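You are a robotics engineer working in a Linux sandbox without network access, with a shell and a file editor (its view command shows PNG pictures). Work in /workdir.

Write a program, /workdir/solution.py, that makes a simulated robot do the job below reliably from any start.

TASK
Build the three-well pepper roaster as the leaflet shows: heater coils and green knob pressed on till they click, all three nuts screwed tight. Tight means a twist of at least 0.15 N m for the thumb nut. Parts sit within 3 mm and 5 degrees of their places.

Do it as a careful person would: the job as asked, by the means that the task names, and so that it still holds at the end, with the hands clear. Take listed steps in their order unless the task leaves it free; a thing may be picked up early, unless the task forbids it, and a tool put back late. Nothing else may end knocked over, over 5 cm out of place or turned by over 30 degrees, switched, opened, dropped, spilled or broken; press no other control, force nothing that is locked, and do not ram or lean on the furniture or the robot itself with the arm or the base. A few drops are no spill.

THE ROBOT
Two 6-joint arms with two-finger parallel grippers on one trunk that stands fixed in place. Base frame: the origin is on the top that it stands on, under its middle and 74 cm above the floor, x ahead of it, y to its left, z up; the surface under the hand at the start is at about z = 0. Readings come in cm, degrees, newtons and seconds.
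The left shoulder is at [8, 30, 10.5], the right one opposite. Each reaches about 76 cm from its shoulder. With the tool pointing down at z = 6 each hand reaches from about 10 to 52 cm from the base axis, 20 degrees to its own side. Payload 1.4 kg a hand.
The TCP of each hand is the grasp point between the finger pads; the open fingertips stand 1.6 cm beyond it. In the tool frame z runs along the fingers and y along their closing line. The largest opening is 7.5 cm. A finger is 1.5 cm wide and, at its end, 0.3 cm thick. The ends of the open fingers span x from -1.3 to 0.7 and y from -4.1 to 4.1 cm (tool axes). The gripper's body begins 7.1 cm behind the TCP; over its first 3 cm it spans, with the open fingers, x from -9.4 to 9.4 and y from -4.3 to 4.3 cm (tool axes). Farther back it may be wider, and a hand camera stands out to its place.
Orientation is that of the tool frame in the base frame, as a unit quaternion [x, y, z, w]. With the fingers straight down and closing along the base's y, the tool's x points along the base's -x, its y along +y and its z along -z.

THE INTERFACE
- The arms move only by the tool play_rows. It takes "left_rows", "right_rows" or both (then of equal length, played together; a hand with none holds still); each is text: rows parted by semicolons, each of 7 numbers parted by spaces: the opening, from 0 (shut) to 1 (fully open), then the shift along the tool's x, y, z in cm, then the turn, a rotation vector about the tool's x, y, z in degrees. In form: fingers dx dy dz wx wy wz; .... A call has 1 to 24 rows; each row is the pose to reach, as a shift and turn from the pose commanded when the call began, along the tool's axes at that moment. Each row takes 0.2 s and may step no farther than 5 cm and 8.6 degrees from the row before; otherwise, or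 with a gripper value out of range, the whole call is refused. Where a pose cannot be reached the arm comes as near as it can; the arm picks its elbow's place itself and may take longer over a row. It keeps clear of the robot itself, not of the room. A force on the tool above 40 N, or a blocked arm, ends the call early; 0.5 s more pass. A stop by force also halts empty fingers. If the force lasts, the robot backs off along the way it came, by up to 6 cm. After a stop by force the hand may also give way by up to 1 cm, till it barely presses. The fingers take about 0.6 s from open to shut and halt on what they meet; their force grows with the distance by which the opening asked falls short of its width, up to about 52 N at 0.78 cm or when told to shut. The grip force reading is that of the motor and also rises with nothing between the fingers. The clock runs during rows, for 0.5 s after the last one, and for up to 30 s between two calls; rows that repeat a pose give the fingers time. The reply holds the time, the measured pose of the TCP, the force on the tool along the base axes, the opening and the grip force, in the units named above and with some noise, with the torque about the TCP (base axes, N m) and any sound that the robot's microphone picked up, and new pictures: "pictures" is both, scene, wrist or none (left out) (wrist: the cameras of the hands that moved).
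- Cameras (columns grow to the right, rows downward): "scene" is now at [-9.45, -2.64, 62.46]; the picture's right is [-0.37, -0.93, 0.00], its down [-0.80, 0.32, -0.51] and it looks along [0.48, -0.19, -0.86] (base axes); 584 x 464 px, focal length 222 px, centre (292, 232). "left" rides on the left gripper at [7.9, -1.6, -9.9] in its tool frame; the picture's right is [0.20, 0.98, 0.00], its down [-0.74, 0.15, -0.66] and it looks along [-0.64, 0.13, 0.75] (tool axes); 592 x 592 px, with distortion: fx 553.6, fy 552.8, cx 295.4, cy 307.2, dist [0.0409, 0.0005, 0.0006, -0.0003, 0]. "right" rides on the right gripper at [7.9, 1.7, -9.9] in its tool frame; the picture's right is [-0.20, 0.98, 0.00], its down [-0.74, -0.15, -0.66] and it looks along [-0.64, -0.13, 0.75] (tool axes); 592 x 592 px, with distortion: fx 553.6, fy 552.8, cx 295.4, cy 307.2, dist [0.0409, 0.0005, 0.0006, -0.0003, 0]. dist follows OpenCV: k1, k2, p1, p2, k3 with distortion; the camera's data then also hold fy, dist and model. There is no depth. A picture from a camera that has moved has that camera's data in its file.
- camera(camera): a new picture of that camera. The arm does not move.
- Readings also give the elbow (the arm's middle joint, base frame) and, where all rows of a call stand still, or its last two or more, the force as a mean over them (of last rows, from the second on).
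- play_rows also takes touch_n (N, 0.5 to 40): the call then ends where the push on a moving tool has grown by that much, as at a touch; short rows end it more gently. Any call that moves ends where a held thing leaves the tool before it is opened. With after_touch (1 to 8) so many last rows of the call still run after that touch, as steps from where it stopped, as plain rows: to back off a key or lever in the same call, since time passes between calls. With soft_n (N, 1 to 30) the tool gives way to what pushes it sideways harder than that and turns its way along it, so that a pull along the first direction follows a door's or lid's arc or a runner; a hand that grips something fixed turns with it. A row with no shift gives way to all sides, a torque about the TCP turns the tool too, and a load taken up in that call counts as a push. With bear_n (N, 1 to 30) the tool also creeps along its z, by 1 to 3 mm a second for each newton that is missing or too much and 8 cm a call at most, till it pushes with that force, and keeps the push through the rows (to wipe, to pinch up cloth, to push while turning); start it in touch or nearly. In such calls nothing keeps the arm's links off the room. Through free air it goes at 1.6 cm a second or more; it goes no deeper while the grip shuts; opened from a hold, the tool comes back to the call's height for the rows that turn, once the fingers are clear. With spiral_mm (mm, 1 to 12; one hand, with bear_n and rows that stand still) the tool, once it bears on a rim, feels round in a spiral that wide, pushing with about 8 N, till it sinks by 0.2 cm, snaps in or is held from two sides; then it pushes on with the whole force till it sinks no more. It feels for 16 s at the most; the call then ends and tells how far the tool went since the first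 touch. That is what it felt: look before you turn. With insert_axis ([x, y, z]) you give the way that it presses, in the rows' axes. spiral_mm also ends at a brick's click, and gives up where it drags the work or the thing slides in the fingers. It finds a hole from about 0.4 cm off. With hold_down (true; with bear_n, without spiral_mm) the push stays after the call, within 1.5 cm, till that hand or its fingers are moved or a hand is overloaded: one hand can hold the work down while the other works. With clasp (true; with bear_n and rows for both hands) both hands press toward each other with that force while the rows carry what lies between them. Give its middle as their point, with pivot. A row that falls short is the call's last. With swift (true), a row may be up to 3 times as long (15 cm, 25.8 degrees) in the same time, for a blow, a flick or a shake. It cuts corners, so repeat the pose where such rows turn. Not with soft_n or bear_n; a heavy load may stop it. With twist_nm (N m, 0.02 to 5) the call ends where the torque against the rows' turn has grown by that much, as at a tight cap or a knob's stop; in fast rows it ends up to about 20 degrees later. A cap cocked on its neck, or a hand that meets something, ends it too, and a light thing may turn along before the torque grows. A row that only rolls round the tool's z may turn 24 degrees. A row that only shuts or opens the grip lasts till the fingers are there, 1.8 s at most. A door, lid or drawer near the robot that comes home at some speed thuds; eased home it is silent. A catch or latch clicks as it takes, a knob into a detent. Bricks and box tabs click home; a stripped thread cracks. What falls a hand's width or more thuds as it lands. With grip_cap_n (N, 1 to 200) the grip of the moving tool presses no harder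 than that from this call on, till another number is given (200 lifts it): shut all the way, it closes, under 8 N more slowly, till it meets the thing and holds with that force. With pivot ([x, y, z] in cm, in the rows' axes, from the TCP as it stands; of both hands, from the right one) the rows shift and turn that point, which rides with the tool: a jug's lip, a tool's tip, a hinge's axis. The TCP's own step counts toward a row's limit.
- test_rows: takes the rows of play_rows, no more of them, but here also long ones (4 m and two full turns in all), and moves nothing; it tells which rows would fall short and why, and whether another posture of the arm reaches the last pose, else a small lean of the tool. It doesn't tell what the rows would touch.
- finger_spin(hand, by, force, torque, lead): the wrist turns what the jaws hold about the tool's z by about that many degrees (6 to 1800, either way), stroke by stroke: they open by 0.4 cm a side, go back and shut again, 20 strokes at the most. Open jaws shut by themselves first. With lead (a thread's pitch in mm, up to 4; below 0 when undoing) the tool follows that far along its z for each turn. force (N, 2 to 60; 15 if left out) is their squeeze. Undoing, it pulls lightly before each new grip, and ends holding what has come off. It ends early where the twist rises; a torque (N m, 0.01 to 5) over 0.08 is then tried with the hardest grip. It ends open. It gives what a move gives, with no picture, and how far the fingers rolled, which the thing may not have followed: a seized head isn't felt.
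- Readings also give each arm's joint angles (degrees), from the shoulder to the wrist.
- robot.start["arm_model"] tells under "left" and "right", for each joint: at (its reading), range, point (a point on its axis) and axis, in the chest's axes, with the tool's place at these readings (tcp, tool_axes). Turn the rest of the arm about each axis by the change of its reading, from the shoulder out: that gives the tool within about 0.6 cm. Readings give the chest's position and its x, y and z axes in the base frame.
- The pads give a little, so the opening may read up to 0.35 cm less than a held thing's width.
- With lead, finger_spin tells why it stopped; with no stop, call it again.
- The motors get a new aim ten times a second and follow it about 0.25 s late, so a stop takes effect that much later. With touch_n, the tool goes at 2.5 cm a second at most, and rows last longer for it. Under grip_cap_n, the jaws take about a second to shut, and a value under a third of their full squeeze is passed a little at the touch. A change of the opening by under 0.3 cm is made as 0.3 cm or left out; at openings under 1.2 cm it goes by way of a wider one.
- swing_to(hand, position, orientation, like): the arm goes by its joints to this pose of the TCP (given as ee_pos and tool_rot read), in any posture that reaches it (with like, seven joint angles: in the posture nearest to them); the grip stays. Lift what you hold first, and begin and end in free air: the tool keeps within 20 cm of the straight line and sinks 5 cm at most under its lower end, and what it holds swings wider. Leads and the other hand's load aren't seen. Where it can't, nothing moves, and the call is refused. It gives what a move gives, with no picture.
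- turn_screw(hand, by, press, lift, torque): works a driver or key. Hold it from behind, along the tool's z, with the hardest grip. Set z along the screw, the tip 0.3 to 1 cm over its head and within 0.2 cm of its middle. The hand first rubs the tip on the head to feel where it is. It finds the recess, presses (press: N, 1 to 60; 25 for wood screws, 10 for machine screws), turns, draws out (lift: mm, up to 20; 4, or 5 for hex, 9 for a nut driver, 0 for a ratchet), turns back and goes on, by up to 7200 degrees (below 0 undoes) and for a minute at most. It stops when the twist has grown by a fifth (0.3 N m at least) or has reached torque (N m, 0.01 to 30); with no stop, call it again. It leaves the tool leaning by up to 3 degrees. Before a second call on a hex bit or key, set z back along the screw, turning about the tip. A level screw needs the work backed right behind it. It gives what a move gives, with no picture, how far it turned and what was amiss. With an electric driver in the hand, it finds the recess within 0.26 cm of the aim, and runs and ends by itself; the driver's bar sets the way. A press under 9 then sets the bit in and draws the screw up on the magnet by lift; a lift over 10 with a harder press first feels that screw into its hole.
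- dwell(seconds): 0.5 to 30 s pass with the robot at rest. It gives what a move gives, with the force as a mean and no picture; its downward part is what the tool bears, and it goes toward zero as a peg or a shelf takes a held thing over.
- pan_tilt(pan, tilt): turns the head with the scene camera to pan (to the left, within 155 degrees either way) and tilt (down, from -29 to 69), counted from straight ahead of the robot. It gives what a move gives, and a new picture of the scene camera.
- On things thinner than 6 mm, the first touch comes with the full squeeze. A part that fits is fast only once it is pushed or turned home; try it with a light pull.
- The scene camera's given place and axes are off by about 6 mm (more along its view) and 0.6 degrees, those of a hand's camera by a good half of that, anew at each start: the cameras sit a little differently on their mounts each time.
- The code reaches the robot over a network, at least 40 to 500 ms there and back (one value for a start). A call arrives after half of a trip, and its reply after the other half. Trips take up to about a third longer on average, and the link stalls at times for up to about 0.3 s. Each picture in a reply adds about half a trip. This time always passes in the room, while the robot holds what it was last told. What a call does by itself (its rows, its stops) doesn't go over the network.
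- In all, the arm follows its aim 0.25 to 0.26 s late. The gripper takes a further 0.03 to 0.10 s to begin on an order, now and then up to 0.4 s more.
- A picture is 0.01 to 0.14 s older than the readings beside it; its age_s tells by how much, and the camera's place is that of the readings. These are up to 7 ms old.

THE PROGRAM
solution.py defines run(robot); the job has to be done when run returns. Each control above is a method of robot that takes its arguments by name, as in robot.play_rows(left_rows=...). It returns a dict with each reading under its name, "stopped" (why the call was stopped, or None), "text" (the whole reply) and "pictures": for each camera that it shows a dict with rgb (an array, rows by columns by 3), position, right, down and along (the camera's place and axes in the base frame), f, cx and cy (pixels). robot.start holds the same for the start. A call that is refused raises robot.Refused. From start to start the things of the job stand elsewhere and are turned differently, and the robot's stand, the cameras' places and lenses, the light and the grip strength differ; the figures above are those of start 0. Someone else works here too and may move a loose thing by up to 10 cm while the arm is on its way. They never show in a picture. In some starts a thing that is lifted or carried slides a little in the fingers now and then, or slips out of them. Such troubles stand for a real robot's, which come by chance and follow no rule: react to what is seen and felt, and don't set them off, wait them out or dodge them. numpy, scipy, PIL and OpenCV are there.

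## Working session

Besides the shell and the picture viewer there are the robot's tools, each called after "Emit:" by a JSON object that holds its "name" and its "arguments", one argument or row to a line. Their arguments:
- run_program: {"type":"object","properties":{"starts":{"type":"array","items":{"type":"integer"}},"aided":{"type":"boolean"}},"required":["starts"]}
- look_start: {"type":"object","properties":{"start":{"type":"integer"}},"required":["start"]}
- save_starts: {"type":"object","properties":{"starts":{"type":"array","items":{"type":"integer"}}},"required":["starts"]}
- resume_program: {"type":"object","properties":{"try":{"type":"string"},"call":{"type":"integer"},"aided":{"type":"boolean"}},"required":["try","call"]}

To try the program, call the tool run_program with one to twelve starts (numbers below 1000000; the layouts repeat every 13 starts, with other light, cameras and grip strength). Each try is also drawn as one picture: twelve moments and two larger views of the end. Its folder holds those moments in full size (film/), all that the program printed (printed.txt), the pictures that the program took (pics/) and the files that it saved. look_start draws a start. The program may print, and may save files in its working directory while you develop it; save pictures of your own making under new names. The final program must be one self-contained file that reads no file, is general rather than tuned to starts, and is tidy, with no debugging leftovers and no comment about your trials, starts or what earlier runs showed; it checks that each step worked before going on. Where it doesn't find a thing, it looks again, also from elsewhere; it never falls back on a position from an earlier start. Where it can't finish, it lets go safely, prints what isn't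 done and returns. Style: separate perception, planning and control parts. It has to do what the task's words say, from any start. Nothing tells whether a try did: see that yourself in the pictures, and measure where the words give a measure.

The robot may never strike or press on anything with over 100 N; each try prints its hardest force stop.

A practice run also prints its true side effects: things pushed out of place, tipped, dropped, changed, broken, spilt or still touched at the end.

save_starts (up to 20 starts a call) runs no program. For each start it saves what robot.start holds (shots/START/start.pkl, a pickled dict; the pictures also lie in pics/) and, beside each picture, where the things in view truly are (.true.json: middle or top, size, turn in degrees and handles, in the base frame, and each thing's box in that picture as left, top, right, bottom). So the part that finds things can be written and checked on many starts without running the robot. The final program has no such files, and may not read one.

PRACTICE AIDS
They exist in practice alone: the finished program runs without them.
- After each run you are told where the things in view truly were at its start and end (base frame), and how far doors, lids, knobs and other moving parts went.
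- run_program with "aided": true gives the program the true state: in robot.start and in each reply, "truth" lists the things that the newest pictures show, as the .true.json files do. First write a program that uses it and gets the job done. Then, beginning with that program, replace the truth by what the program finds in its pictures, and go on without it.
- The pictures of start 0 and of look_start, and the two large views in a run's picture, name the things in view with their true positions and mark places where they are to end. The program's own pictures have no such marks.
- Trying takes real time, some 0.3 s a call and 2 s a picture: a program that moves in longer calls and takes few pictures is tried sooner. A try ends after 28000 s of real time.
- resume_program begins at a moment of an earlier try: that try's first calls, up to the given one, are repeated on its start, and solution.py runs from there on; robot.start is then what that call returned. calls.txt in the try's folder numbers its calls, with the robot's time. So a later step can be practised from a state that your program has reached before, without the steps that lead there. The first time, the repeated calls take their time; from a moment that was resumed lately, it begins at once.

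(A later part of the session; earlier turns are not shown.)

```bash
cd /workdir/dev; cat p5_world.py; cat dbg.py; cat x5.py x8.py; cat t24.py
```

```text
# ======================================================================================
# Perception: one Kalman filter over the errors of arms and cameras and the parts' poses
# ======================================================================================
class Belief:
    def __init__(self):
        self.mean, self.cov = np.zeros(0), np.zeros((0, 0))

    def add(self, deviations):
        """New unknowns with these standard deviations. Gives their place in the state."""
        self.mean = np.r_[self.mean, np.zeros(len(deviations))]
        self.cov = block_diag(self.cov, np.diag(np.square(deviations)))
        return slice(len(self.mean) - len(deviations), len(self.mean))

    def fade(self, block, keep, root):
        """Keeps only a share of what is known about some unknowns, and adds noise to them."""
        keep = np.broadcast_to(keep, len(root))
        self.mean[block] *= keep
        self.cov[block] *= keep[:, None]
        self.cov[:, block] *= keep
        self.cov[block, block] += root @ root.T

    def learn(self, slopes, expected, fit):
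        gain = self.cov @ slopes.T @ np.linalg.inv(expected)
        self.mean += gain @ fit.twist
        self.cov -= gain @ (expected - fit.spread) @ gain.T
        self.cov = (self.cov + self.cov.T) / 2


class Mounted:
    """Something that rides on a carrier, or stands fixed if it has none, at a pose that is not known exactly."""

    def __init__(self, belief, carrier, local, root):
        self.belief, self.block = belief, belief.add(np.zeros(6))
        self.mount(carrier, local, root)

    def mount(self, carrier, local, root):
        self.carrier, self.local = carrier, local
        self.belief.fade(self.block, 0.0, root)

    def loosen(self, root):
        self.belief.fade(self.block, 1.0, root)

    @property
    def relative(self):
        return self.local @ twist_motion(self.belief.mean[self.block], ORIGIN)

    @property
    def frame(self):
        return self.relative if self.carrier is None else self.carrier.frame @ self.relative

    def slopes(self, pivot):
        """Its twist about the pivot for each unknown of the filter."""
        result = np.zeros((6, len(self.belief.mean))) if self.carrier is None else self.carrier.slopes(pivot)
        result[:, self.block] += frame_twists(self.frame, pivot)
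        return result


class Hand:
    """Where a tool truly is: the joints are off their readings by offsets, bending, play and a changing rest."""
    WOBBLE = np.array([0.1, 0.1, 0.1, 0.18, 0.18, 0.18])

    def __init__(self, belief, side):
        self.belief, self.side = belief, side
        self.stand = Mounted(belief, None, pose(SHOULDER[side]), spread_of(0.35, 0.35))
        self.blocks = [belief.add(deviations) for deviations in
                       ([1.5] * 6, [0.2, 0.06, 0.06, 0.5, 0.7, 0.7], [0.2] * 6, self.WOBBLE)]
        self.joints, self.lag, self.gap = None, np.zeros(6), WIDEST

    def read(self, joints, lag, gap):
        if self.joints is not None:
            keep = np.exp(-np.abs(joints - self.joints) / 15 - np.abs(joints - self.joints).max() / 60 - 0.003)
            self.belief.fade(self.blocks[-1], keep, np.diag(self.WOBBLE * np.sqrt(1 - keep ** 2)))
        self.joints, self.lag, self.gap = joints, lag, gap

    def _causes(self, joints, lag):
        torques = weight_torques(self.side, joints) + STIFFNESS * lag
        return [np.ones(6), torques, np.tanh(torques / (0.6 * STIFFNESS * FRICTION)), np.ones(6)]

    def errors(self, joints, lag=0.0):
        return sum(self.belief.mean[block] * cause for block, cause in zip(self.blocks, self._causes(joints, lag)))

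    @property
    def footing(self):
        return self.stand.frame @ pose(-SHOULDER[self.side])

    @property
    def true_joints(self):
        return self.joints + self.errors(self.joints, self.lag)

    @property
    def frame(self):
        return self.footing @ tool_pose(self.side, self.true_joints)

    def slopes(self, pivot):
        result, twists = self.stand.slopes(pivot), joint_twists(self.side, self.joints, pivot)
        for block, cause in zip(self.blocks, self._causes(self.joints, self.lag)):
            result[:, block] += twists * cause
        return result


class Part(Mounted):
    """A part on the table, in a hand or on the base. `play` is how it may shift unseen where it is now.

    It is `seated` once it sits on its `seat`, and `fast` once it needs no more pressing or turning.
    It is `suspect` as long as it may have fallen over unseen. `width` is what lay between the fingers when it was taken.
    """

    def __init__(self, belief, kind):
        super().__init__(belief, None, np.eye(4), spread_of(0, 0))
        self.kind, self.known, self.suspect, self.play = kind, False, False, spread_of(0, 0)
        self.seat, self.seated, self.fast = None, False, False
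        self.width, self.failed_grasps, self.awkward_places = 0.0, [], []

    @property
    def place(self):
        return self.frame[:3, 3]

    @property
    def body(self):
        return Body(SHAPES[self.kind], self.frame)

    @property
    def fallen(self):
        return lean(self.frame) > 60

    @property
    def tilts(self):
        """The tilts at which it may rest on the table."""
        return (0, *FALLEN.get(self.kind, ())) if self.suspect else (0,)

    def rest_at(self, frame, doubt):
        """Takes the part to rest on the table near this pose."""
        tilt = min((*self.tilts, 180), key=lambda tilt: abs(tilt - lean(frame)))
        rest, turning = resting(self.kind, tilt), 1.5 if tilt % 180 else float(self.kind in PERIOD)
        spot = pose(Body(SHAPES[self.kind], frame).middle * (1, 1, 0), about_z(bearing(frame[:3, 2 if tilt % 180 else 0])))
        to_own = frame_twists(inverse(rest), ORIGIN)
        self.mount(None, spot @ rest, to_own @ spread_of((doubt, doubt, 0.01), (0.03, 0.03, 8.0 * turning)))
        self.known, self.play = True, to_own @ spread_of((0.1, 0.1, 0), (0, 0, 0.6 * turning))

    def ride(self, hand, relative):
        """Takes the part to be held. It can slide along the pads and swivel between them."""
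        self.play = frame_twists(inverse(relative), ORIGIN) @ spread_of((0.07, 0.025, 0.07), (0.35, 0.9, 0.35))
        self.play[5] *= 1.0 if self.kind in PERIOD else 0.01
        self.mount(hand, relative, 1.5 * self.play)
        self.suspect = False

    def sit_on(self, base, local):
        self.play = spread_of(0.06, (0.4, 0.4, 0.4 * (self.kind in PERIOD)))
        self.mount(base, local, self.play)


SPOTS, BACK_ROW = table_grid(2.0) + 0.7 * UP, np.arange(*TABLE_Y)


class World:
    """All that the program knows about where things are."""

    def __init__(self):
        self.belief = Belief()
        self.hands = {side: Hand(self.belief, side) for side in SHOULDER}
        self.cameras = {side: Mounted(self.belief, hand, CAMERA_MOUNT[side], spread_of((0.28, 0.28, 0.6), 0.3))
                        for side, hand in self.hands.items()}
        self.cameras["scene"] = Mounted(self.belief, None, np.eye(4), spread_of((0.5, 0.5, 1.0), 0.5))
        self.gains = {name: np.ones(3) for name in self.cameras}
        self.parts = [Part(self.belief, kind) for kind, count in COUNTS.items() for _ in range(count)]
        self.base = self.parts[0]
        self.uncalibrated, self.bounds = set(SHOULDER), (47.0, 50.0, -75.0)
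        self.beside_leaflet = np.zeros(len(BACK_ROW), bool)
        self.unsearched, self.vacated = np.ones(SPOTS.shape[:2]), []

    def bodies(self, without=()):
        return [part.body for part in self.parts if part.known and part not in without]

    def take_bounds(self):
        """The leaflet stands just behind the parts, and the room ends some way beside them."""
        bodies = self.bodies(without=[part for part in self.parts if part.suspect or part.fallen])
        self.bounds = (max([self.bounds[0]] + [body.place[0] + body.solids[0].radius - 0.5 for body in bodies]),
                       max([self.bounds[1]] + [body.place[1] + 18 for body in bodies]),
                       min([self.bounds[2]] + [body.place[1] - 25 for body in bodies]))

    def note_leaflet(self, view):
        """Where the mat shows behind the parts, the leaflet does not stand."""
        pixels = view.project([[(53, y, z) for y in BACK_ROW] for z in (7, 9, 11, 13)])
        free = (is_blue(view.sample(view.rgb, pixels)) & (view.sight(pixels) > 1e3)).all(0)
        self.beside_leaflet |= ndimage.binary_opening(free, np.ones(7))

    def view(self, name, picture):
        """A picture, with its colours balanced and its camera where it is believed to be."""
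        view = View(picture)
        gain = view.mat_gain()
        self.gains[name] = self.gains[name] if gain is None else gain
        view.balance(self.gains[name])
        view.camera = self.cameras[name]
        if name == "scene":
            view.camera.local = view.frame
        view.frame = view.camera.frame
        return view

    def mask_robot(self, view):
        mask, cover = view.silhouette(), view.cover
        for side, hand in self.hands.items():
            blocks = [carry(hand.frame, block) for block in hand_blocks(side, hand.gap)]
            capsules = arm_capsules(side, hand.true_joints)
            if view.camera.carrier is hand:
                cover = view.distances(blocks[:-1])
            else:
                mask |= view.silhouette(blocks, capsules + [(SHOULDER[side] * (1, 1, 0), SHOULDER[side], 4.5)])
        view.cover = ndimage.minimum_filter(np.where(mask, 0, cover), 7 if view.camera.carrier else 3)

    def _measure(self, view, thing, pivot, size, sketch):
        """Fits an outline within what the filter allows."""
        slopes = thing.slopes(pivot) - view.camera.slopes(pivot)
        sight = pivot - view.eye
        pixel = np.linalg.norm(sight) / view.focal[0]
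        noise = block_diag((0.015 + 0.35 * pixel) ** 2 * np.eye(3) + (0.35 * pixel / size) ** 2 * np.outer(sight, sight),
                           (0.05 + 30 * pixel / size) ** 2 * np.eye(3))
        expected = slopes @ self.belief.cov @ slopes.T + noise
        fit = fit_outline(sketch, pivot, expected)
        fit.slopes, fit.expected = slopes, expected
        return fit

    def _accept(self, view, fit, least_share, least_count):
        """Learns from a fit if it is good."""
        fit.good = (fit.share >= least_share and fit.count >= least_count
                    and fit.twist @ np.linalg.solve(fit.expected, fit.twist) < 40)
        if fit.good:
            self.belief.learn(fit.slopes, fit.expected, fit)
            view.frame = view.camera.frame
        return fit.good

    def observe_fingers(self, view):
        """Learns how a hand's camera sits from where it shows its own fingers."""
        hand = view.camera.carrier
        frame, blocks = hand.frame, finger_blocks(hand.gap)

        def sketch(motion, coarseness, _):
            return finger_outline(view, [carry(motion @ frame, block) for block in blocks], 5 * coarseness)
        return self._accept(view, self._measure(view, hand, frame[:3, 3], 4.0, sketch), 0.6, 40)

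    def _match(self, view, part):
        body, others = part.body, self.bodies(without=[part])
        spacing = np.clip(0.2 * body.radius * view.focal[0] / np.linalg.norm(body.middle - view.eye), 1.5, 5.0)

        def sketch(motion, coarseness, beyond):
            return body_outline(view, Body(body.solids, motion @ body.frame), others, spacing * coarseness, beyond)
        return self._measure(view, part, body.middle, max(body.radius, body.height / 2), sketch)

    def find(self, view, part, doubts=(0, 3, 9), least_share=0.45):
        """Looks for a part where it is believed to be, allowing for a shift only if that explains the picture better."""
        before, best = self.belief.cov.copy(), None
        for doubt in doubts:
            part.loosen(doubt * part.play)
            fit = self._match(view, part)
            if best is None or (fit.count > 1.15 * best.count + 3 and fit.share > best.share + 0.08):
                best, loosened = fit, self.belief.cov
            self.belief.cov = before.copy()
            if best.share > 0.62:
                break
        self.belief.cov = loosened
        if not self._accept(view, best, least_share, 10):
            self.belief.cov = before
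        return best

    def edges_in_view(self, view, part):
        """About how many pixels of its outline a part should show."""
        if not (part.known and (part in self.built() or view.covers(part.body))):
            return 0
        spacing = np.clip(0.5 * part.body.radius * view.focal[0] / np.linalg.norm(part.place - view.eye), 2.0, 9.0)
        return spacing * len(body_outline(view, part.body, self.bodies(without=[part]), spacing))

    def find_all(self, view, parts):
        """Observes those of the parts that show in a view, beginning with the one that shows most.

        Gives the fits of those that ought to show well.
        """
        edges, fits = {part: self.edges_in_view(view, part) for part in parts}, {}
        for part in sorted(parts, key=edges.get, reverse=True):
            if edges[part] >= 60:
                fits[part] = self.find(view, part, (0, 3) if edges[part] >= 400 or part.carrier is None else (0,))
        return {part: fit for part, fit in fits.items() if edges[part] >= (150 if view.camera.carrier else 90)}

    def built(self):
        return [part for part in self.parts if part.known and self.base in (part, part.carrier)]

    def lose(self, part):
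        """Gives up where a part was believed to be, and makes the table round there due for a search."""
        self.vacated.append((part.kind, part.body.middle))
        nearness = np.exp(-0.5 * (np.linalg.norm((SPOTS - part.place)[..., :2], axis=-1) / 8) ** 2)
        self.unsearched = np.maximum(self.unsearched, 0.15 + 10 * nearness)
        part.known = part.seated = part.fast = False
        part.suspect = True

    def note_pop(self):
        """Something that had clicked home has come off: the one that is nearest to a hand."""
        fitted = [part for part in self.parts if part.kind in PRESSED and (part.fast or isinstance(part.carrier, Hand))]
        if fitted:
            part = min(fitted, key=lambda part: min(np.linalg.norm(hand.frame[:3, 3] - part.body.middle)
                                                    for hand in self.hands.values()))
            part.seated = part.fast = False
            part.loosen(3 * part.play)

    def is_there(self, view, part):
        """Observes a part on the table. A faint outline is excused where no mat shows in its place."""
        fit = self.find(view, part)
        if fit.good or mat_showing(view, part.body, self.bodies(without=[part])) > 0.08:
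            return fit.good
        return self.find(view, part, (0,), 0.3).share > 0.18

    def check_loose(self, view, without=()):
        """Observes the parts on the table. Gives those that are not where they were, and are now lost."""
        fits = self.find_all(view, [part for part in self.parts[1:] if part.carrier is None and part not in without])
< truncated lines 312-327 >
...part, or None if all has been searched."""
        near_base = np.exp(-(np.linalg.norm(SPOTS - self.base.place, axis=-1) / 50) ** 2) if self.base.known else 1.0
        chances = self.unsearched * near_base * self.free_for(part, SPOTS) * self.within_bounds(SPOTS, -2.0, -2.0)
        chances = ndimage.gaussian_filter(chances, 3.0, mode="constant")
        if chances.max() < 0.004:
            return None
        spot = SPOTS[np.unravel_index(np.argmax(chances), chances.shape)]
        self.unsearched *= 1 - 0.7 * np.exp(-0.5 * (np.linalg.norm(SPOTS - spot, axis=-1) / 7) ** 2)
        return spot

    def within_bounds(self, places, margin, aside):
        back, left, right = self.bounds
        x, y = places[..., 0], places[..., 1]
        return (x > 8 + margin) & (x < back - margin) & (y < left - aside) & (y > right + aside)

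    def free_for(self, part, places, margin=-0.8):
        """Whether the part's middle could be over each of these places. With a margin, the others count in full."""
        radius = SHAPES[part.kind][0].radius
        free = np.all([np.linalg.norm(places - foot.place, axis=-1) > 5 + max(2 * margin, 0) for foot in FEET], axis=0)
        for other in self.parts:
            if other.known and other is not part and other.carrier is None:
                body = other.body
                reach = np.hypot(body.radius, other.fallen * body.height / 2) if margin > 0 else body.solids[0].radius
                free &= np.linalg.norm((places - body.middle)[..., :2], axis=-1) > radius + reach + margin
        return free

    def neighbours(self, part):
        """The loose parts close to one, the nearest first."""
        gaps = {other: flat_distance(other.body.middle, part.body.middle) - other.body.radius for other in self.parts[1:]
                if other.known and other.carrier is None and other is not part}
        return [other for other in sorted(gaps, key=gaps.get) if gaps[other] < part.body.height + 5]

    def missing(self, *kinds):
        return [part for part in self.parts if not part.known and (part.kind in kinds or not kinds)]

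    def _try_at(self, view, part, frames):
        """Takes a part to rest near that one of these poses which the picture bears out best, if any."""
        def merit(frame):
            part.rest_at(frame, 1.0)
            return self._match(view, part).merit
        part.rest_at(max(frames, key=merit) if len(frames) > 1 else frames[0], 1.0)
        part.known = (in_the_open(view, part.body, self.bodies(without=[part])) > 0.35
                      and self.find(view, part, (0,), 0.5 if part.suspect else 0.55).good)

    def search(self, view, kind):
        """Looks anywhere in the picture for the parts of this kind that are not known.

        A place from which such a part was lost is believed again only from a hand's camera.
        """
        missing = self.missing(kind)
        if not missing:
            return
        barred = [place for lost, place in self.vacated if lost == kind and view.camera.carrier is None]
        likely = [found for tilt in missing[0].tilts for found in
                  likely_poses(view, kind, tilt, lambda places: self.free_for(missing[0], places), len(missing) + 3)]
        for _, frame in sorted(likely, key=lambda found: -found[0]):
            place = Body(SHAPES[kind], frame).middle * (1, 1, 0)
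            if missing and self.free_for(missing[0], place) and all(flat_distance(place, old) > 1.5 for old in barred):
                yaws = range(0, 120, 20) if kind in PERIOD else [0]
                self._try_at(view, missing[0], [frame @ pose(rotation=about_z(yaw)) for yaw in yaws])
                missing = self.missing(kind)

    def identify(self, view, part):
        """Tells from a close view how a suspect part rests, about where it is believed to be. Else it is lost.

        The outline gives the way of its axis, and the shading tells which end is its top. With a nut, only memory can.
        """
        place, believed = part.body.middle * (1, 1, 0), part.frame
        heading = bearing(believed[:3, 2 if part.fallen else 0])
        self._try_at(view, part, [pose(place, about_z(heading + yaw)) @ resting(part.kind, tilt)
                                  for tilt in part.tilts for yaw in yaws_of(part.kind, tilt)])
        if not part.known:
            part.rest_at(believed, 1.0)
            return self.lose(part)
        body, rival = part.body, Body(SHAPES[part.kind], part.body.upended)
        if (shading_favours(view, rival, body, self.bodies(without=[part])) if part.kind in EITHER_END
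                else part.kind == "nut" and rival.frame[:3, 2] @ believed[:3, 2] > 0.5):
            self._try_at(view, part, [rival.frame])

    def orient_base(self, view):
        """The bare base looks alike every third of a turn, but for its control box."""
        frames = [self.base.frame @ pose(rotation=about_z(yaw)) for yaw in (0, 120, 240)]
        showing = [box_showing(view, frame) for frame in frames]
        if self.base.known and max(showing) > showing[0] + 0.25:
            self.base.rest_at(frames[np.argmax(showing)], 0.5)
            self.find(view, self.base)


import pickle,time,json,os,sys,traceback,types
np.set_printoptions(precision=2,suppress=True,linewidth=220)
KIND={'roaster base':'base','clay well':'well','heater coil':'coil','roaster shell':'shell','roaster top plate':'plate','well lid':'lid','thumb nut':'nut','green knob':'knob'}
def truth_frame(t):
    T=pose([*t['centre'][:2],t['foot_top_z'][0]],about_z(t['yaw']+90))
    return T@pose([2.1,0,0]) if t['name']=='roaster base' else T
LOG=open('log.txt','w')
def log(*a): print(*a,file=LOG,flush=True)
def say(*a): print(*a); log(*a)
class Spy:
    def __init__(s,robot,n=0): s.r=robot; s.n=n; s.start=robot.start; s.Refused=robot.Refused; s.last=robot.start; s.truth=robot.start.get('truth'); s.t=robot.start['time_s']
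    def __getattr__(s,k):
        if k.startswith('__'): raise AttributeError(k)
        f=getattr(s.r,k)
        def g(**kw):
            r=f(**kw); s.n+=1; s.last=r; s.t=r.get('time_s',s.t)
            if r.get('pictures') and r.get('truth'): s.truth=r['truth']
            ex=[l for l in r['text'].split('\n') if 'out of reach' in l or not l.startswith(('left','right','chest','head','time','truth','picture','stops so far'))]
            if ex and k!='camera': (say if 'thud' in str(ex) or 'leant' in str(ex) or 'pop' in str(ex) else log)('  [%d t=%.0f] %s'%(s.n,s.t,' | '.join(ex)[:300 if 'thud' not in str(ex) else 30]))
            return r
        return g
JOB=[None]
def wrap(cls,name,after=None,before=None):
    old=getattr(cls,name)
    def f(self,*a,**k):
        b=before(self,*a,**k) if before else None
        r=old(self,*a,**k)
        if after: after(self,r,b,*a,**k)
        return r
    setattr(cls,name,f)
def N(): return JOB[0].rig.robot.n
def _view(self,v,b,name,reply=None):
    r=self.robot; v.tag='%03d_%s'%(r.n,name)
    p={k:x for k,x in (reply or r.last)['pictures'][name].items()}; p['rgb']=cv2.imencode('.png',np.asarray(p['rgb']))[1]
    cov=self.world.belief.cov; pickle.dump(dict(name=name,world=self.world,truth=r.truth,picture=p),open('v%s.pkl'%v.tag,'wb'))
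wrap(Rig,'view',_view)
wrap(World,'find',lambda s,f,b,v,p,*a,**k: log('     %s %s %.2f/%d%s'%(getattr(v,'tag',''),p.kind,f.share,f.count,'' if f.good else '!'),f.twist))
wrap(Arm,'ease',lambda s,g,b,tool,*a,**k: log('    [%d] ease %s'%(N(),s.side),'miss %.2f'%s.miss(tool),s.hand.true_joints-g,'F',s.force))
wrap(Arm,'push',lambda s,g,b,tool,pt,fs,*a,**k: log('    [%d] push %.0f'%(N(),fs[-1]),s.force,(s.hand.frame-tool)[:3,3],s.sounds))
PLAYS=[]
wrap(Fitter,'feel_thread',lambda s,r,b,arm,goal: log('   [%d] thread at %.2f'%(N(),s.height(arm.load,goal))))
wrap(Arm,'read',lambda s,r,b,reply: setattr(s,'force',np.array(reply[s.side+'_contact_force'])))
wrap(Arm,'sweep',lambda s,g,b,tools,gap,*a,**k: gap or log('    [%d] sweep twist %.2f gap %.2f'%(N(),s.twist,s.hand.gap)))
wrap(Arm,'play',lambda s,r,b,aims,*a,**k: PLAYS.append((N(),s.side,s.load and s.load.kind,np.array(aims[-3:]),s.hand.joints,s.force,s.twist,s.hand.gap,r[s.side+'_grasp_force'])))
def _sink(s,ok,b,arm,goal,gate,bottom): log('   [%d] sink %s gate %.1f'%(N(),arm.load.kind,gate),ok,'from',b[0][:3],'to',rel(JOB[0],arm.load,goal),b[1])
wrap(Fitter,'sink',_sink,lambda s,arm,goal,gate,bottom:(rel(JOB[0],arm.load,goal),true_rel(JOB[0],arm.load)))
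wrap(Fitter,'pick',lambda s,r,b,arm,part,plan: log('  [%d] picked gap %.2f'%(N(),arm.hand.gap),motion_twist(part.relative@plan.hold,ORIGIN)),
   lambda s,arm,part,plan: log('[%d t=%.0f] pick'%(N(),s.rig.robot.t),part.kind,part.place[:2],plan.side,'pitch %.0f'%plan.pitch,'yaw %.0f roll %.0f'%(bearing(part.frame[:3,:3]@plan.hold[:3,1])-90,np.degrees(plan.hold[2,1])),'merit %.1f %.1f'%(plan.taking,plan.merit)))
wrap(Fitter,'fit',lambda s,r,p,arm: (log('  [%d] fitted'%N(),p.relative[:3,3]-p.seat,'lean %.1f'%lean(p.relative),true_rel(JOB[0],p)),save(JOB[0],p.kind+str(N()))),lambda s,arm: arm.load)
wrap(Fitter,'screw',lambda s,r,b,p: save(JOB[0],'tight'+str(N())))
wrap(World,'lose',None,lambda s,p: log('  [%d] lose'%N(),p.kind,p.place))
wrap(Job,'recover',None,lambda s,t: (log('  [%d t=%.0f] recover'%(N(),s.rig.robot.t),[(a.hand.gap,a.hand.frame[:3,3].round(1).tolist()) for a in s.arms.values() if a.hand.frame[2,3]<27 or a.load]),log(t if isinstance(t,Trouble) else ''.join(traceback.format_exception(t))),save(s,'trouble%d'%N())))
wrap(Scout,'survey',lambda s,r,b: (audit(JOB[0]),save(JOB[0],'survey')))
wrap(Scout,'look_at',lambda s,r,b,t,*a,**k: log('  [%d] look_at'%N(),t,r is not None,[p.kind for p in s.world.missing()]))
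wrap(World,'identify',lambda s,r,b,v,p: log('  [%d] identify'%N(),p.kind,p.known,p.body.middle,'tilt %.0f axis %.0f'%(lean(p.frame),bearing(p.frame[:3,2])),true_rel(JOB[0],p)))
wrap(Fitter,'put_down',lambda s,r,p,arm: (log('  [%d] put down'%N(),p.kind,p.body.middle,'tilt %.0f'%lean(p.frame)),save(JOB[0],'down%d'%N())),lambda s,arm: arm.load)
def audit(job):
    W=job.world; ts=things(job); o=''
    for t in ts:
        F=truth_frame(t); k=KIND[t['name']]
        if not any(p.known and p.kind==k and flat_distance(p.place,F[:3,3])<3 for p in W.parts): o+=' UNMATCHED %s %s'%(k,F[:2,3])
    (say if o or W.missing() else log)('  survey t=%.0f missing'%job.rig.robot.t,[p.kind for p in W.missing()],o)
def rel(job,part,goal):
    D=inverse(job.world.base.frame@goal)@part.frame
    return np.r_[goal[:3,:3]@D[:3,3],goal[:3,:3]@turn_vector(D[:3,:3])]
def things(job):
    t=job.rig.robot.truth
    return [x for x in (t['things'] if isinstance(t,dict) else t or []) if x['name'] in KIND]
def true_rel(job,part):
    ts=things(job); c=[t for t in ts if KIND[t['name']]==part.kind]
    if not c: return ''
    t=min(c,key=lambda t:flat_distance(t['centre'],part.place)); return 'TRUE %s %s tilt %s yaw %s'%(t['centre'][:2],t['foot_top_z'],t['tilt'],t['yaw'])
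def save(job,name):
    r=job.rig.robot; m=job.mishaps; job.rig.robot=job.mishaps=None; pickle.dump((job,r.n,r.truth),open('ck_%s.pkl'%name,'wb')); job.rig.robot=r; job.mishaps=m; log('CHECKPOINT',name,'call',r.n,'t',r.t); pickle.dump(PLAYS,open('plays.pkl','wb'))
def load(robot,path):
    import glob
    job,n,tr_=pickle.load(open(glob.glob('/workdir/runs/'+path)[0],'rb')); job.rig.robot=Spy(robot,n); job.rig.robot.truth=tr_; JOB[0]=job; upgrade(job); return job
def upgrade(job):
    job.mishaps=(Trouble,job.rig.robot.Refused); job.fitter.__dict__.setdefault('clicks',0); job.fitter.__dict__.setdefault('twists',[])
    job.world.__dict__.setdefault('beside_leaflet',np.zeros(len(BACK_ROW),bool))
    for p in job.world.parts: p.__dict__.setdefault('suspect',False); p.__dict__.setdefault('awkward_places',[]); p.__dict__.setdefault('width',GRIPS[p.kind].width if p.kind in GRIPS else 0)
def fresh(robot):
    JOB[0]=Job(Spy(robot)); return JOB[0]
def fill(job):
    W=job.world; ts=things(job)
    for p in W.parts:
        if p.known and p.carrier is None and ts and not any(KIND[t['name']]==p.kind and flat_distance(p.place,truth_frame(t)[:3,3])<3 for t in ts): say('  not in truth',p.kind,p.place[:2])
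    for t in ts:
        F=truth_frame(t); k=KIND[t['name']]; ps=[p for p in W.parts if p.kind==k]
        if k=='base' and W.base.known and abs(wrapped(bearing(W.base.frame[:3,0])-bearing(F[:3,0])))>20: W.base.known=False
        if not any(p.known and flat_distance(p.place,F[:3,3])<3 for p in ps):
            fr=[p for p in ps if not p.known]
            (log if fr else say)('  filled' if fr else '  WRONG',k,F[:2,3])
            if fr: fr[0].rest_at(F,0.5)
    W.take_bounds()
_m=types.ModuleType('solmod'); sys.modules['solmod']=_m
for _k,_v in list(globals().items()):
    if isinstance(_v,type) and _k in ('Belief','Mounted','Hand','Part','World','Arm','Rig','Job','Grip','Body','Solid','Plan','Stance','Scout','Fitter','Trouble','BaseMoved','WrongWayUp'): _v.__module__='solmod'; setattr(_m,_k,_v)

def guarded(f):
    try: f()
    except (Trouble,JOB[0].rig.robot.Refused) as e: say('STOPPED',N(),e)
    except Exception: t=traceback.format_exc(); log(t); print('CRASH',N(),t[-350:]); save(JOB[0],'crash')
def conclude(job):
    guarded(job.wind_up); job.report(); job.rig.view('scene'); say('end call %d t=%.0f cpu=%.0f'%(N(),job.rig.robot.t,time.process_time())); save(job,'end')
def run(robot):
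    job=fresh(robot); guarded(job.build); conclude(job)
def run(robot):
    job=fresh(robot); W=job.world
    def screw(nut): say('on rod',true_rel(job,nut)[-32:]); nut.fast=True
    job.fitter.__class__.screw=lambda s,nut: screw(nut)
    def go():
        job.scout.survey(); job.step('shell'); job.step('plate')
        nuts=sorted((p for p in W.parts if p.kind=='nut'),key=lambda p:-p.place[0])
        for p in nuts[:2]: p.rest_at(p.body.upended,0.3)
        job.step('nut')
    guarded(go); guarded(job.wind_up); save(job,'end'); say('t=%.0f'%job.rig.robot.t)
from dv import *
P=pickle.load(open('/workdir/runs/035_start11/plays.pkl','rb'))
for n,side,load,aims,j,F,tw,gap,gf in P:
    if 38<=n<=45: T=tool_pose(side,j); print(n,side,load,T[:3,3],'lean %.0f'%(180-lean(T)),'F',F,'gap',gap,gf, 'lag',j-aims[-1])
d=lv('035_start11','040'); W=d['world']; part=[p for p in W.parts if p.kind=='shell'][0]; part.seat=SEATS['shell'][0]
st=seat_stance(Space(W,'left',None,[part]),'shell',W.base.frame@pose(part.seat),inverse(part.relative),least_gap=-0.3)
sp=Space(W,'left',part); tool=W.base.frame@pose(part.seat,about_z(st.yaw))@inverse(part.relative)
goal=next(j for j in (sp.solve(shifted(tool,(14.2+l)*UP),0.5) for l in (2.5,1.5,0.5,0)) if j is not None)
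path,gaps=sp.route(goal,0.35); print(W.bounds)
for j,g in list(zip(path,gaps))[::2]:
    B=Body(SHAPES['shell'],sp.tool_at(j)@part.relative); bb=body_beads(B)
    print(j.round(),'gap %.1f'%g,'shell',B.middle.round(1),'tilt %.0f'%lean(B.frame),'low %.1f'%B.levels[0],'maxx %.1f'%bb[:,0].max(),'base %.1f'%body_gap(bb,W.base.body))
```

```bash
cd /workdir/dev; cat p4_fit.py; cat p1_shapes.py
```

```text
EDGE_NOISE = 2.0


class Fit:
    """Result of laying an outline on a picture: the twist found, its covariance, and the share of edges seen."""

    def __init__(self, twist, spread, share=0.0, count=0.0, merit=-1e3):
        self.twist, self.spread, self.share, self.count, self.merit = twist, spread, share, count, merit


def _first_guesses(outline, pivot, root, count=3):
    """Slides the outline over the picture, the three ways in which it is least certain, and keeps the best twists."""
    if len(outline) < 8:
        return [np.zeros(6)]
    view, pick = outline.view, np.linspace(0, len(outline) - 1, min(len(outline), 200)).astype(int)
    points, pixels = outline.points[pick], outline.pixels[pick]
    flow = 100 * np.stack([view.project(carry(twist_motion(0.01 * column, pivot), points)) - pixels
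                           for column in root.T], -1)
    _, sizes, ways = np.linalg.svd(flow.reshape(-1, 6) / np.sqrt(len(pick)), full_matrices=False)
    if sizes[0] < 2.5:
        return [np.zeros(6)]
    steps = [min(int(2.6 * size / 3.0), 24) if size > 2 else 0 for size in sizes[:3]]
    steps[2] = min(steps[2], max(2, 1000 // (1 + steps[0] * steps[1])))
    axes = [np.linspace(-2.6, 2.6, 2 * count + 1) if count else np.zeros(1) for count in steps]
    grid = np.stack(np.meshgrid(*axes, indexing="ij"), -1)
    draws = grid.reshape(-1, 3) @ ways[:3]
    spots = pixels[:, None] + (flow @ draws.T).transpose(0, 2, 1)
    soft = cv2.GaussianBlur(view.colour, (0, 0), 1.6)
    step = 2.8 * outline.normals[pick][:, None]
    change = view.sample(soft, spots + step) - view.sample(soft, spots - step)
    outline.contrast, outline.unsure = outline.contrast[pick], outline.unsure[pick]
    merit = np.tanh(outline.strength(change) / (0.4 * outline.expected[pick, None] + 6)) - 0.15
    merit = merit * (view.sight(spots) > outline.away[pick]) * np.where(outline.unsure, 0.4, 1.0)[:, None]
    merit = ndimage.gaussian_filter(merit.sum(0).reshape(grid.shape[:3]), (0.6, 0.6, 0)) * np.exp(-0.03 * (grid ** 2).sum(-1))
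    peaks = np.flatnonzero(merit == ndimage.maximum_filter(merit, 3))
    peaks = peaks[np.argsort(-merit.ravel()[peaks])][:count]
    return [root @ draws[k] for k in peaks if merit.ravel()[k] >= 0.6 * merit.max()] or [np.zeros(6)]


def _refine(sketch, pivot, spread, twist, reaches):
    """Gauss-Newton steps that draw the outline onto the picture's edges, against the prior."""
    prior = np.linalg.inv(spread)
    for reach in reaches:
        outline = sketch(twist_motion(twist, pivot), 1.0 if reach < 4 else 1.4, False)
        if not len(outline):
            return Fit(twist, spread)
        offsets, weights = outline.search(reach + outline.slack.mean() - 1)
        offsets, slopes = offsets / outline.slack, outline.slopes(pivot + twist[:3]) / outline.slack[:, None]
        step = np.zeros(6)
        for scale in np.geomspace(reach, max(0.3 * reach, 0.8), 5):
            trust = weights / (1 + ((offsets - slopes @ step) / scale) ** 2) ** 2 / (EDGE_NOISE * max(scale, 1.0)) ** 2
            normal = slopes.T @ (trust[:, None] * slopes) + prior
            step = np.linalg.solve(normal, slopes.T @ (trust * offsets) - prior @ twist)
        twist = np.r_[twist[:3] + step[:3], turn_vector(turn(step[3:]) @ turn(twist[3:]))]
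    due = np.where(outline.unsure, 0.5, 1.0).sum()
    seen = (weights * np.exp(-0.5 * ((offsets - slopes @ step) / 1.2) ** 2)).sum()
    return Fit(twist, np.linalg.inv(normal), seen / due, seen, seen - 0.25 * due - 0.5 * twist @ prior @ twist)


def fit_outline(sketch, pivot, spread):
    """The twist about the pivot that lays `sketch(motion, coarseness, beyond)` best on its picture."""
    starts = _first_guesses(sketch(np.eye(4), 1.2, True), pivot, np.linalg.cholesky(spread))
    best = max((_refine(sketch, pivot, spread, start, (8, 5, 4, 3)) for start in starts), key=lambda fit: fit.merit)
    return _refine(sketch, pivot, spread, best.twist, (3, 2.5))


# ======================================================================================
# Perception: searching a picture for a part that stands anywhere on the table
# ======================================================================================
TABLE_X, TABLE_Y = (1.0, 60.0), (-85.0, 62.0)
UNSEEN, FAINT = 0.3, (UNKNOWN, STEEL, SHADE, BRASS_SIDE, SOCKET)


def table_grid(step):
    return np.stack(np.meshgrid(np.arange(*TABLE_X, step), np.arange(*TABLE_Y, step), [0.0], indexing="ij"), -1)[:, :, 0]


def _tone(rgb):
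    """Two measures of hue and one of brightness."""
    logs = np.log(rgb + 10.0)
    return np.stack([logs[..., 0] - logs[..., 1], logs[..., 2] - logs[..., 1], logs[..., 1]], -1)


def likeness(tones, material):
    """How much each pixel looks like a material, from 0 to 1."""
    tone = _tone(LOOKS[material])
    tolerance = np.r_[0.09 + 0.25 * np.abs(tone[:2]), 0.5]
    return np.exp(-0.5 * (((tones - tone) / tolerance) ** 2).sum(-1)).astype(np.float32)


def _probes(body, elevation):
    """Points on and just beside a body over the origin, with their materials, as seen from the +x side."""
    middle, axes = body.middle, about_y(-elevation)
    steps = np.linspace(-1.25, 1.25, 25) * np.hypot(body.radius, body.height / 2)
    targets = middle + (steps[:, None, None] * axes[:, 1] + steps[None, :, None] * axes[:, 2]).reshape(-1, 3)
    eye = middle + 50 * axes[:, 0]
    distance, material = cast(eye, unit(targets - eye), [body])
    on_body = (material != MAT) & (material != UNKNOWN)
    square = on_body.reshape(25, 25)
    beside = (ndimage.binary_dilation(square, iterations=2) & ~ndimage.binary_dilation(square)).ravel()
    beside |= (ndimage.binary_fill_holes(square) & ~square).ravel()
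    points = np.where(on_body[:, None], eye + unit(targets - eye) * distance[:, None], targets)
    groups = [(look, points[material == look]) for look in set(material[on_body]) if look not in FAINT]
    groups = [(look, found) for look, found in groups if len(found) >= 0.04 * on_body.sum()] + [(MAT, points[beside])]
    return [(look, found[np.linspace(0, len(found) - 1, min(len(found), 30)).astype(int)]) for look, found in groups]


def yaws_of(kind, tilt):
    """Enough yaws to try a part at, as far as they make a difference."""
    return range(0, 360, 30) if tilt % 180 else range(0, PERIOD.get(kind, 20), 20)


def likely_poses(view, kind, tilt, free, count):
    """Poses on the table at which the picture has this kind's colours, each after its score, best first."""
    body = Body(SHAPES[kind], resting(kind, tilt))
    grid = table_grid(np.clip(body.radius / 4.5, 0.3, 1.3))
    middles = grid + body.middle
    sight = unit(view.eye - middles)
    usable = (view.depth(middles) > 5) & (np.abs(view.project(middles) - view.centre) < view.centre).all(-1) & free(grid)
    elevations = np.round(np.degrees(np.arcsin(sight[..., 2])) / 12) * 12
    tones, maps = _tone(cv2.GaussianBlur(view.rgb, (0, 0), 0.8)), {}
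    scores, yaws = np.zeros(usable.shape), np.zeros(usable.shape)
    for elevation in np.unique(elevations[usable]):
        cells = usable & (elevations == elevation)
        toward = unit(sight[cells] * (1, 1, 0))
        axes = np.stack([toward, np.cross(UP, toward), np.broadcast_to(UP, toward.shape)], 1)
        for yaw in yaws_of(kind, tilt):
            logs, weights, hidden = 0.0, 0.0, 0.0
            for look, points in _probes(Body(body.solids, pose(rotation=about_z(yaw)) @ body.frame), elevation):
                if look not in maps:
                    maps[look] = np.pad(np.where(view.hidden, UNSEEN, likeness(tones, look)), 1, constant_values=UNSEEN)
                pixels = view.project(grid[cells][:, None] + points @ axes) + 1.5
                pixels = np.clip(pixels, 0, np.array(maps[look].shape[::-1]) - 1).astype(int)
                seen = maps[look][pixels[..., 1], pixels[..., 0]]
                weight = np.sqrt(len(points))
                logs, weights = logs + weight * np.log(seen.mean(1) + 0.02), weights + weight
                hidden = hidden + weight * np.isclose(seen, UNSEEN).mean(1)
            score = np.exp(logs / weights) * (hidden < 0.45 * weights)
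            yaws[cells] = np.where(score > scores[cells], yaw + np.degrees(np.arctan2(toward[:, 1], toward[:, 0])),
                                   yaws[cells])
            scores[cells] = np.maximum(score, scores[cells])
    peaks = np.argwhere((scores == ndimage.maximum_filter(scores, 7)) & (scores > 0.3))
    peaks = sorted(map(tuple, peaks), key=lambda peak: -scores[peak])[:count]
    return [(scores[peak], pose(grid[peak], about_z(yaws[peak])) @ body.frame) for peak in peaks]


def _surface(view, body, others):
    """A grid over a body: the materials that it should show (UNKNOWN where hidden), and the picture's colours."""
    steps = np.linspace(-1, 1, 61) * np.hypot(body.radius, body.height / 2)
    targets = (body.middle + steps[:, None, None] * view.frame[:3, 0] + steps[:, None] * view.frame[:3, 1]).reshape(-1, 3)
    rays, pixels = unit(targets - view.eye), view.project(targets)
    distance, material = cast(view.eye, rays, [body])
    shown = ~np.isin(material, (MAT, STEEL)) & (distance < cast(view.eye, rays, others)[0]) & (view.sight(pixels) > distance)
    soft = cv2.GaussianBlur(view.rgb, (0, 0), 0.025 * body.radius * view.focal[0] / max(view.depth(body.middle), 5))
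    return np.where(shown, material, UNKNOWN), view.sample(soft, pixels[None])[0]


def in_the_open(view, body, others):
    """The share of a body that the others do not hide."""
    with_others, alone = (np.sum(_surface(view, body, bodies)[0] != UNKNOWN) for bodies in (others, []))
    return with_others / max(alone, 1)


def is_blue(colours):
    return (colours[..., 2] > 1.25 * colours[..., 0]) & (colours[..., 2] > 1.05 * colours[..., 1])


def mat_showing(view, body, others):
    """The share of a body's visible surface at which the picture shows the blue mat instead."""
    material, colours = _surface(view, body, others)
    shown = ~np.isin(material, (UNKNOWN, SHADE))
    return is_blue(colours[shown]).mean() if shown.any() else 0.0


def shading_favours(view, rival, body, others):
    """Whether the light and dark patches in the picture agree better with a rival pose of a body, about the same middle."""
    (first, colours), (second, _) = _surface(view, rival, others), _surface(view, body, others)
    errors = np.log((colours.sum(1) + 30) / (LOOKS[[first, second]].sum(-1) + 30))
    alike, unlike = (first != UNKNOWN) & (first == second), (first != UNKNOWN) & (second != UNKNOWN) & (first != second)
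    misfit = np.abs(errors[:, unlike] - np.median(errors[0, alike])).sum(1) if alike.any() else np.zeros(2)
    return misfit[0] < misfit[1]


def box_showing(view, frame):
    """How well a view bears out the dark control box of a base at this pose, from -1 to 1."""
    spots = carry(frame, [SHAFT + (x, y, 2.2) for x in (-1.2, 0, 1.0) for y in (-1.1, 1.1)])
    pixels = view.project(spots)
    tones = _tone(view.sample(view.rgb, pixels[None])[0])
    return np.mean((likeness(tones, BLACK) - likeness(tones, MAT)) * (view.sight(pixels) > 1e3))


# ======================================================================================
# The parts: each is a stack of upright cylinders with holes, its origin under its middle
# ======================================================================================
(UNKNOWN, MAT, BLACK, PLINTH, BRASS, STEEL, CLAY, CLAY_INSIDE, COIL_RIM, COIL_SIDE, COIL_INSIDE,
 ENAMEL, ENAMEL_RIM, PLATE_FACE, RED, GREEN, BRASS_SIDE, SHADE, LID_FACE, CLAY_END, SOCKET) = range(21)
LOOKS = np.array([(0, 0, 0), (88, 112, 134), (38, 38, 40), (150, 143, 132), (113, 83, 31), (130, 130, 130),
                  (135, 76, 48), (80, 43, 28), (165, 161, 152), (85, 84, 80), (105, 101, 94),
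                  (130, 125, 104), (185, 179, 152), (125, 122, 116), (120, 42, 36), (45, 89, 51), (62, 54, 22),
                  (50, 48, 46), (125, 120, 116), (104, 59, 40), (18, 36, 18)], float)
SHINY = np.isin(np.arange(len(LOOKS)), (UNKNOWN, STEEL))
MAT_REACH = 56.0


class Solid:
    """An upright cylinder. `looks` are the materials of its faces, its side and its holes' walls.

    `lying` are its looks with the light from above on its side, and
    `rough` is how far flutes, threads or chamfers take its edges from the plain shape.
    """

    def __init__(self, radius, foot, top, looks, at=(0.0, 0.0), bore=None, holes=(), outlined=True, rough=0.02, lying=None):
        self.x, self.y, self.rough = at[0], at[1], rough
        self.radius, self.foot, self.top, self.outlined = radius, foot, top, outlined
        self.looks = (looks,) * 3 if np.isscalar(looks) else looks
        self.lying = lying or self.looks
        self.holes = list(holes) + ([(self.x, self.y, bore)] if bore else [])


class Body:
    def __init__(self, solids, frame):
        self.solids, self.frame = solids, frame
        self.radius = max(np.hypot(solid.x, solid.y) + solid.radius for solid in solids)
        self.height = max(solid.top for solid in solids)

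    @property
    def place(self):
        return self.frame[:3, 3]

    @property
    def middle(self):
        return carry(self.frame, UP * self.height / 2)

    @property
    def upended(self):
        """Its pose with its two ends changed about."""
        return self.frame @ pose(self.height * UP, about_y(180))

    @property
    def levels(self):
        """The heights of its lowest and its highest point."""
        upright, aslant = self.frame[2, 2], np.hypot(*self.frame[:2, 2])
        levels = [self.place[2] + upright * height + sign * aslant * solid.radius
                  for solid in self.solids for height in (solid.foot, solid.top) for sign in (-1, 1)]
        return min(levels), max(levels)


FLOOR, LEDGE, ROD_TOP = 3.2, 2.4, 15.6
RINGS = [4.6 * direction(angle) for angle in (0, 120, 240)]
RODS = [7.0 * direction(angle) for angle in (60, 180, 300)]
SHAFT = 11.5 * direction(180)
SHAPES = {
    "base": [Solid(9.35, 1.0, LEDGE, BLACK), Solid(9.35, 0.0, 1.0, BLACK, outlined=False),
             Solid(8.6, LEDGE, 2.93, PLINTH), Solid(8.4, 2.93, FLOOR, PLINTH),
             Solid(2.3, 0.0, 2.2, BLACK, at=SHAFT, outlined=False),
             Solid(0.28, 2.2, 3.17, (COIL_RIM, BLACK, BLACK), at=SHAFT)]
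    + [Solid(3.84, FLOOR, 3.85, BRASS, at=ring, bore=3.58) for ring in RINGS]
    + [Solid(0.286, FLOOR, ROD_TOP, STEEL, at=rod) for rod in RODS],
    "shell": [Solid(9.0, 0.0, 11.2, (ENAMEL_RIM, ENAMEL, ENAMEL), bore=8.74)]
    + [Solid(9.01, stripe, stripe + 0.49, RED, bore=8.95) for stripe in (1.4, 9.32)],
    "plate": [Solid(9.31, 0.02, 0.58, (PLATE_FACE, SHADE, SHADE),
                    holes=[(*ring[:2], 3.1) for ring in RINGS] + [(*rod[:2], 0.38) for rod in RODS]),
              Solid(0.79, 0.58, 2.8, BLACK)],
    "well": [Solid(2.985, 0.35, 11.17, (CLAY, CLAY, CLAY_INSIDE), bore=2.53, rough=0.035, lying=(CLAY_END, CLAY, CLAY_INSIDE)),
             Solid(2.7, 0.1, 1.0, CLAY_INSIDE, outlined=False, lying=(CLAY_END,) * 3),
             Solid(2.55, 0.0, 0.4, CLAY, outlined=False, lying=(CLAY_END,) * 3)],
    "coil": [Solid(3.5, 6.67, 7.4, COIL_RIM, bore=3.19), Solid(3.47, 1.6, 6.67, COIL_SIDE, bore=3.25, rough=0.05),
             Solid(3.49, 0.25, 1.6, COIL_RIM, bore=3.25),
             Solid(3.3, 0.0, 7.0, (COIL_RIM, COIL_INSIDE, COIL_INSIDE), bore=3.1, outlined=False)],
    "lid": [Solid(3.05, 0.8, 1.1, (LID_FACE, STEEL, STEEL), lying=(STEEL,) * 3), Solid(0.88, 1.53, 3.06, RED, rough=0.03),
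            Solid(0.75, 3.06, 3.22, RED, rough=0.03), Solid(1.0, 1.1, 1.53, LID_FACE, outlined=False),
            Solid(2.3, 0.0, 0.8, (LID_FACE, SHADE, SHADE), outlined=False, lying=(LID_FACE, STEEL, STEEL))],
    "nut": [Solid(1.1, 0.04, 1.38, (BRASS, BRASS_SIDE, SHADE), bore=0.37, rough=0.055, lying=(BRASS_SIDE, BRASS, SHADE))],
    "knob": [Solid(1.245, 0.9, 1.645, GREEN), Solid(1.31, 0.04, 0.9, GREEN, rough=0.08),
             Solid(0.33, 0.03, 0.9, SOCKET, outlined=False)],
}
COUNTS = {"base": 1, "shell": 1, "plate": 1, "coil": 3, "well": 3, "lid": 3, "nut": 3, "knob": 1}
PRESSED = ("coil", "knob")
PERIOD = {"base": 360, "plate": 120}
WEIGHT = {"shell": 2.0, "plate": 1.0, "well": 1.0, "coil": 1.0, "lid": 0.2, "nut": 0.2, "knob": 0.1}
# The tilts at which a part can be seen to rest after a fall. A nut looks the same either way up.
FALLEN = {"coil": (90, 180), "well": (90, 180), "nut": (90,), "lid": (138, 180), "knob": (90, 180)}
EITHER_END = ("coil", "well", "knob")


def resting(kind, tilt):
    """The pose of a part that touches the table, tilted toward +x, with its middle over the origin."""
    body = Body(SHAPES[kind], pose(rotation=about_y(tilt)))
    return shifted(body.frame, (-body.middle[0], 0.0, -body.levels[0]))
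```

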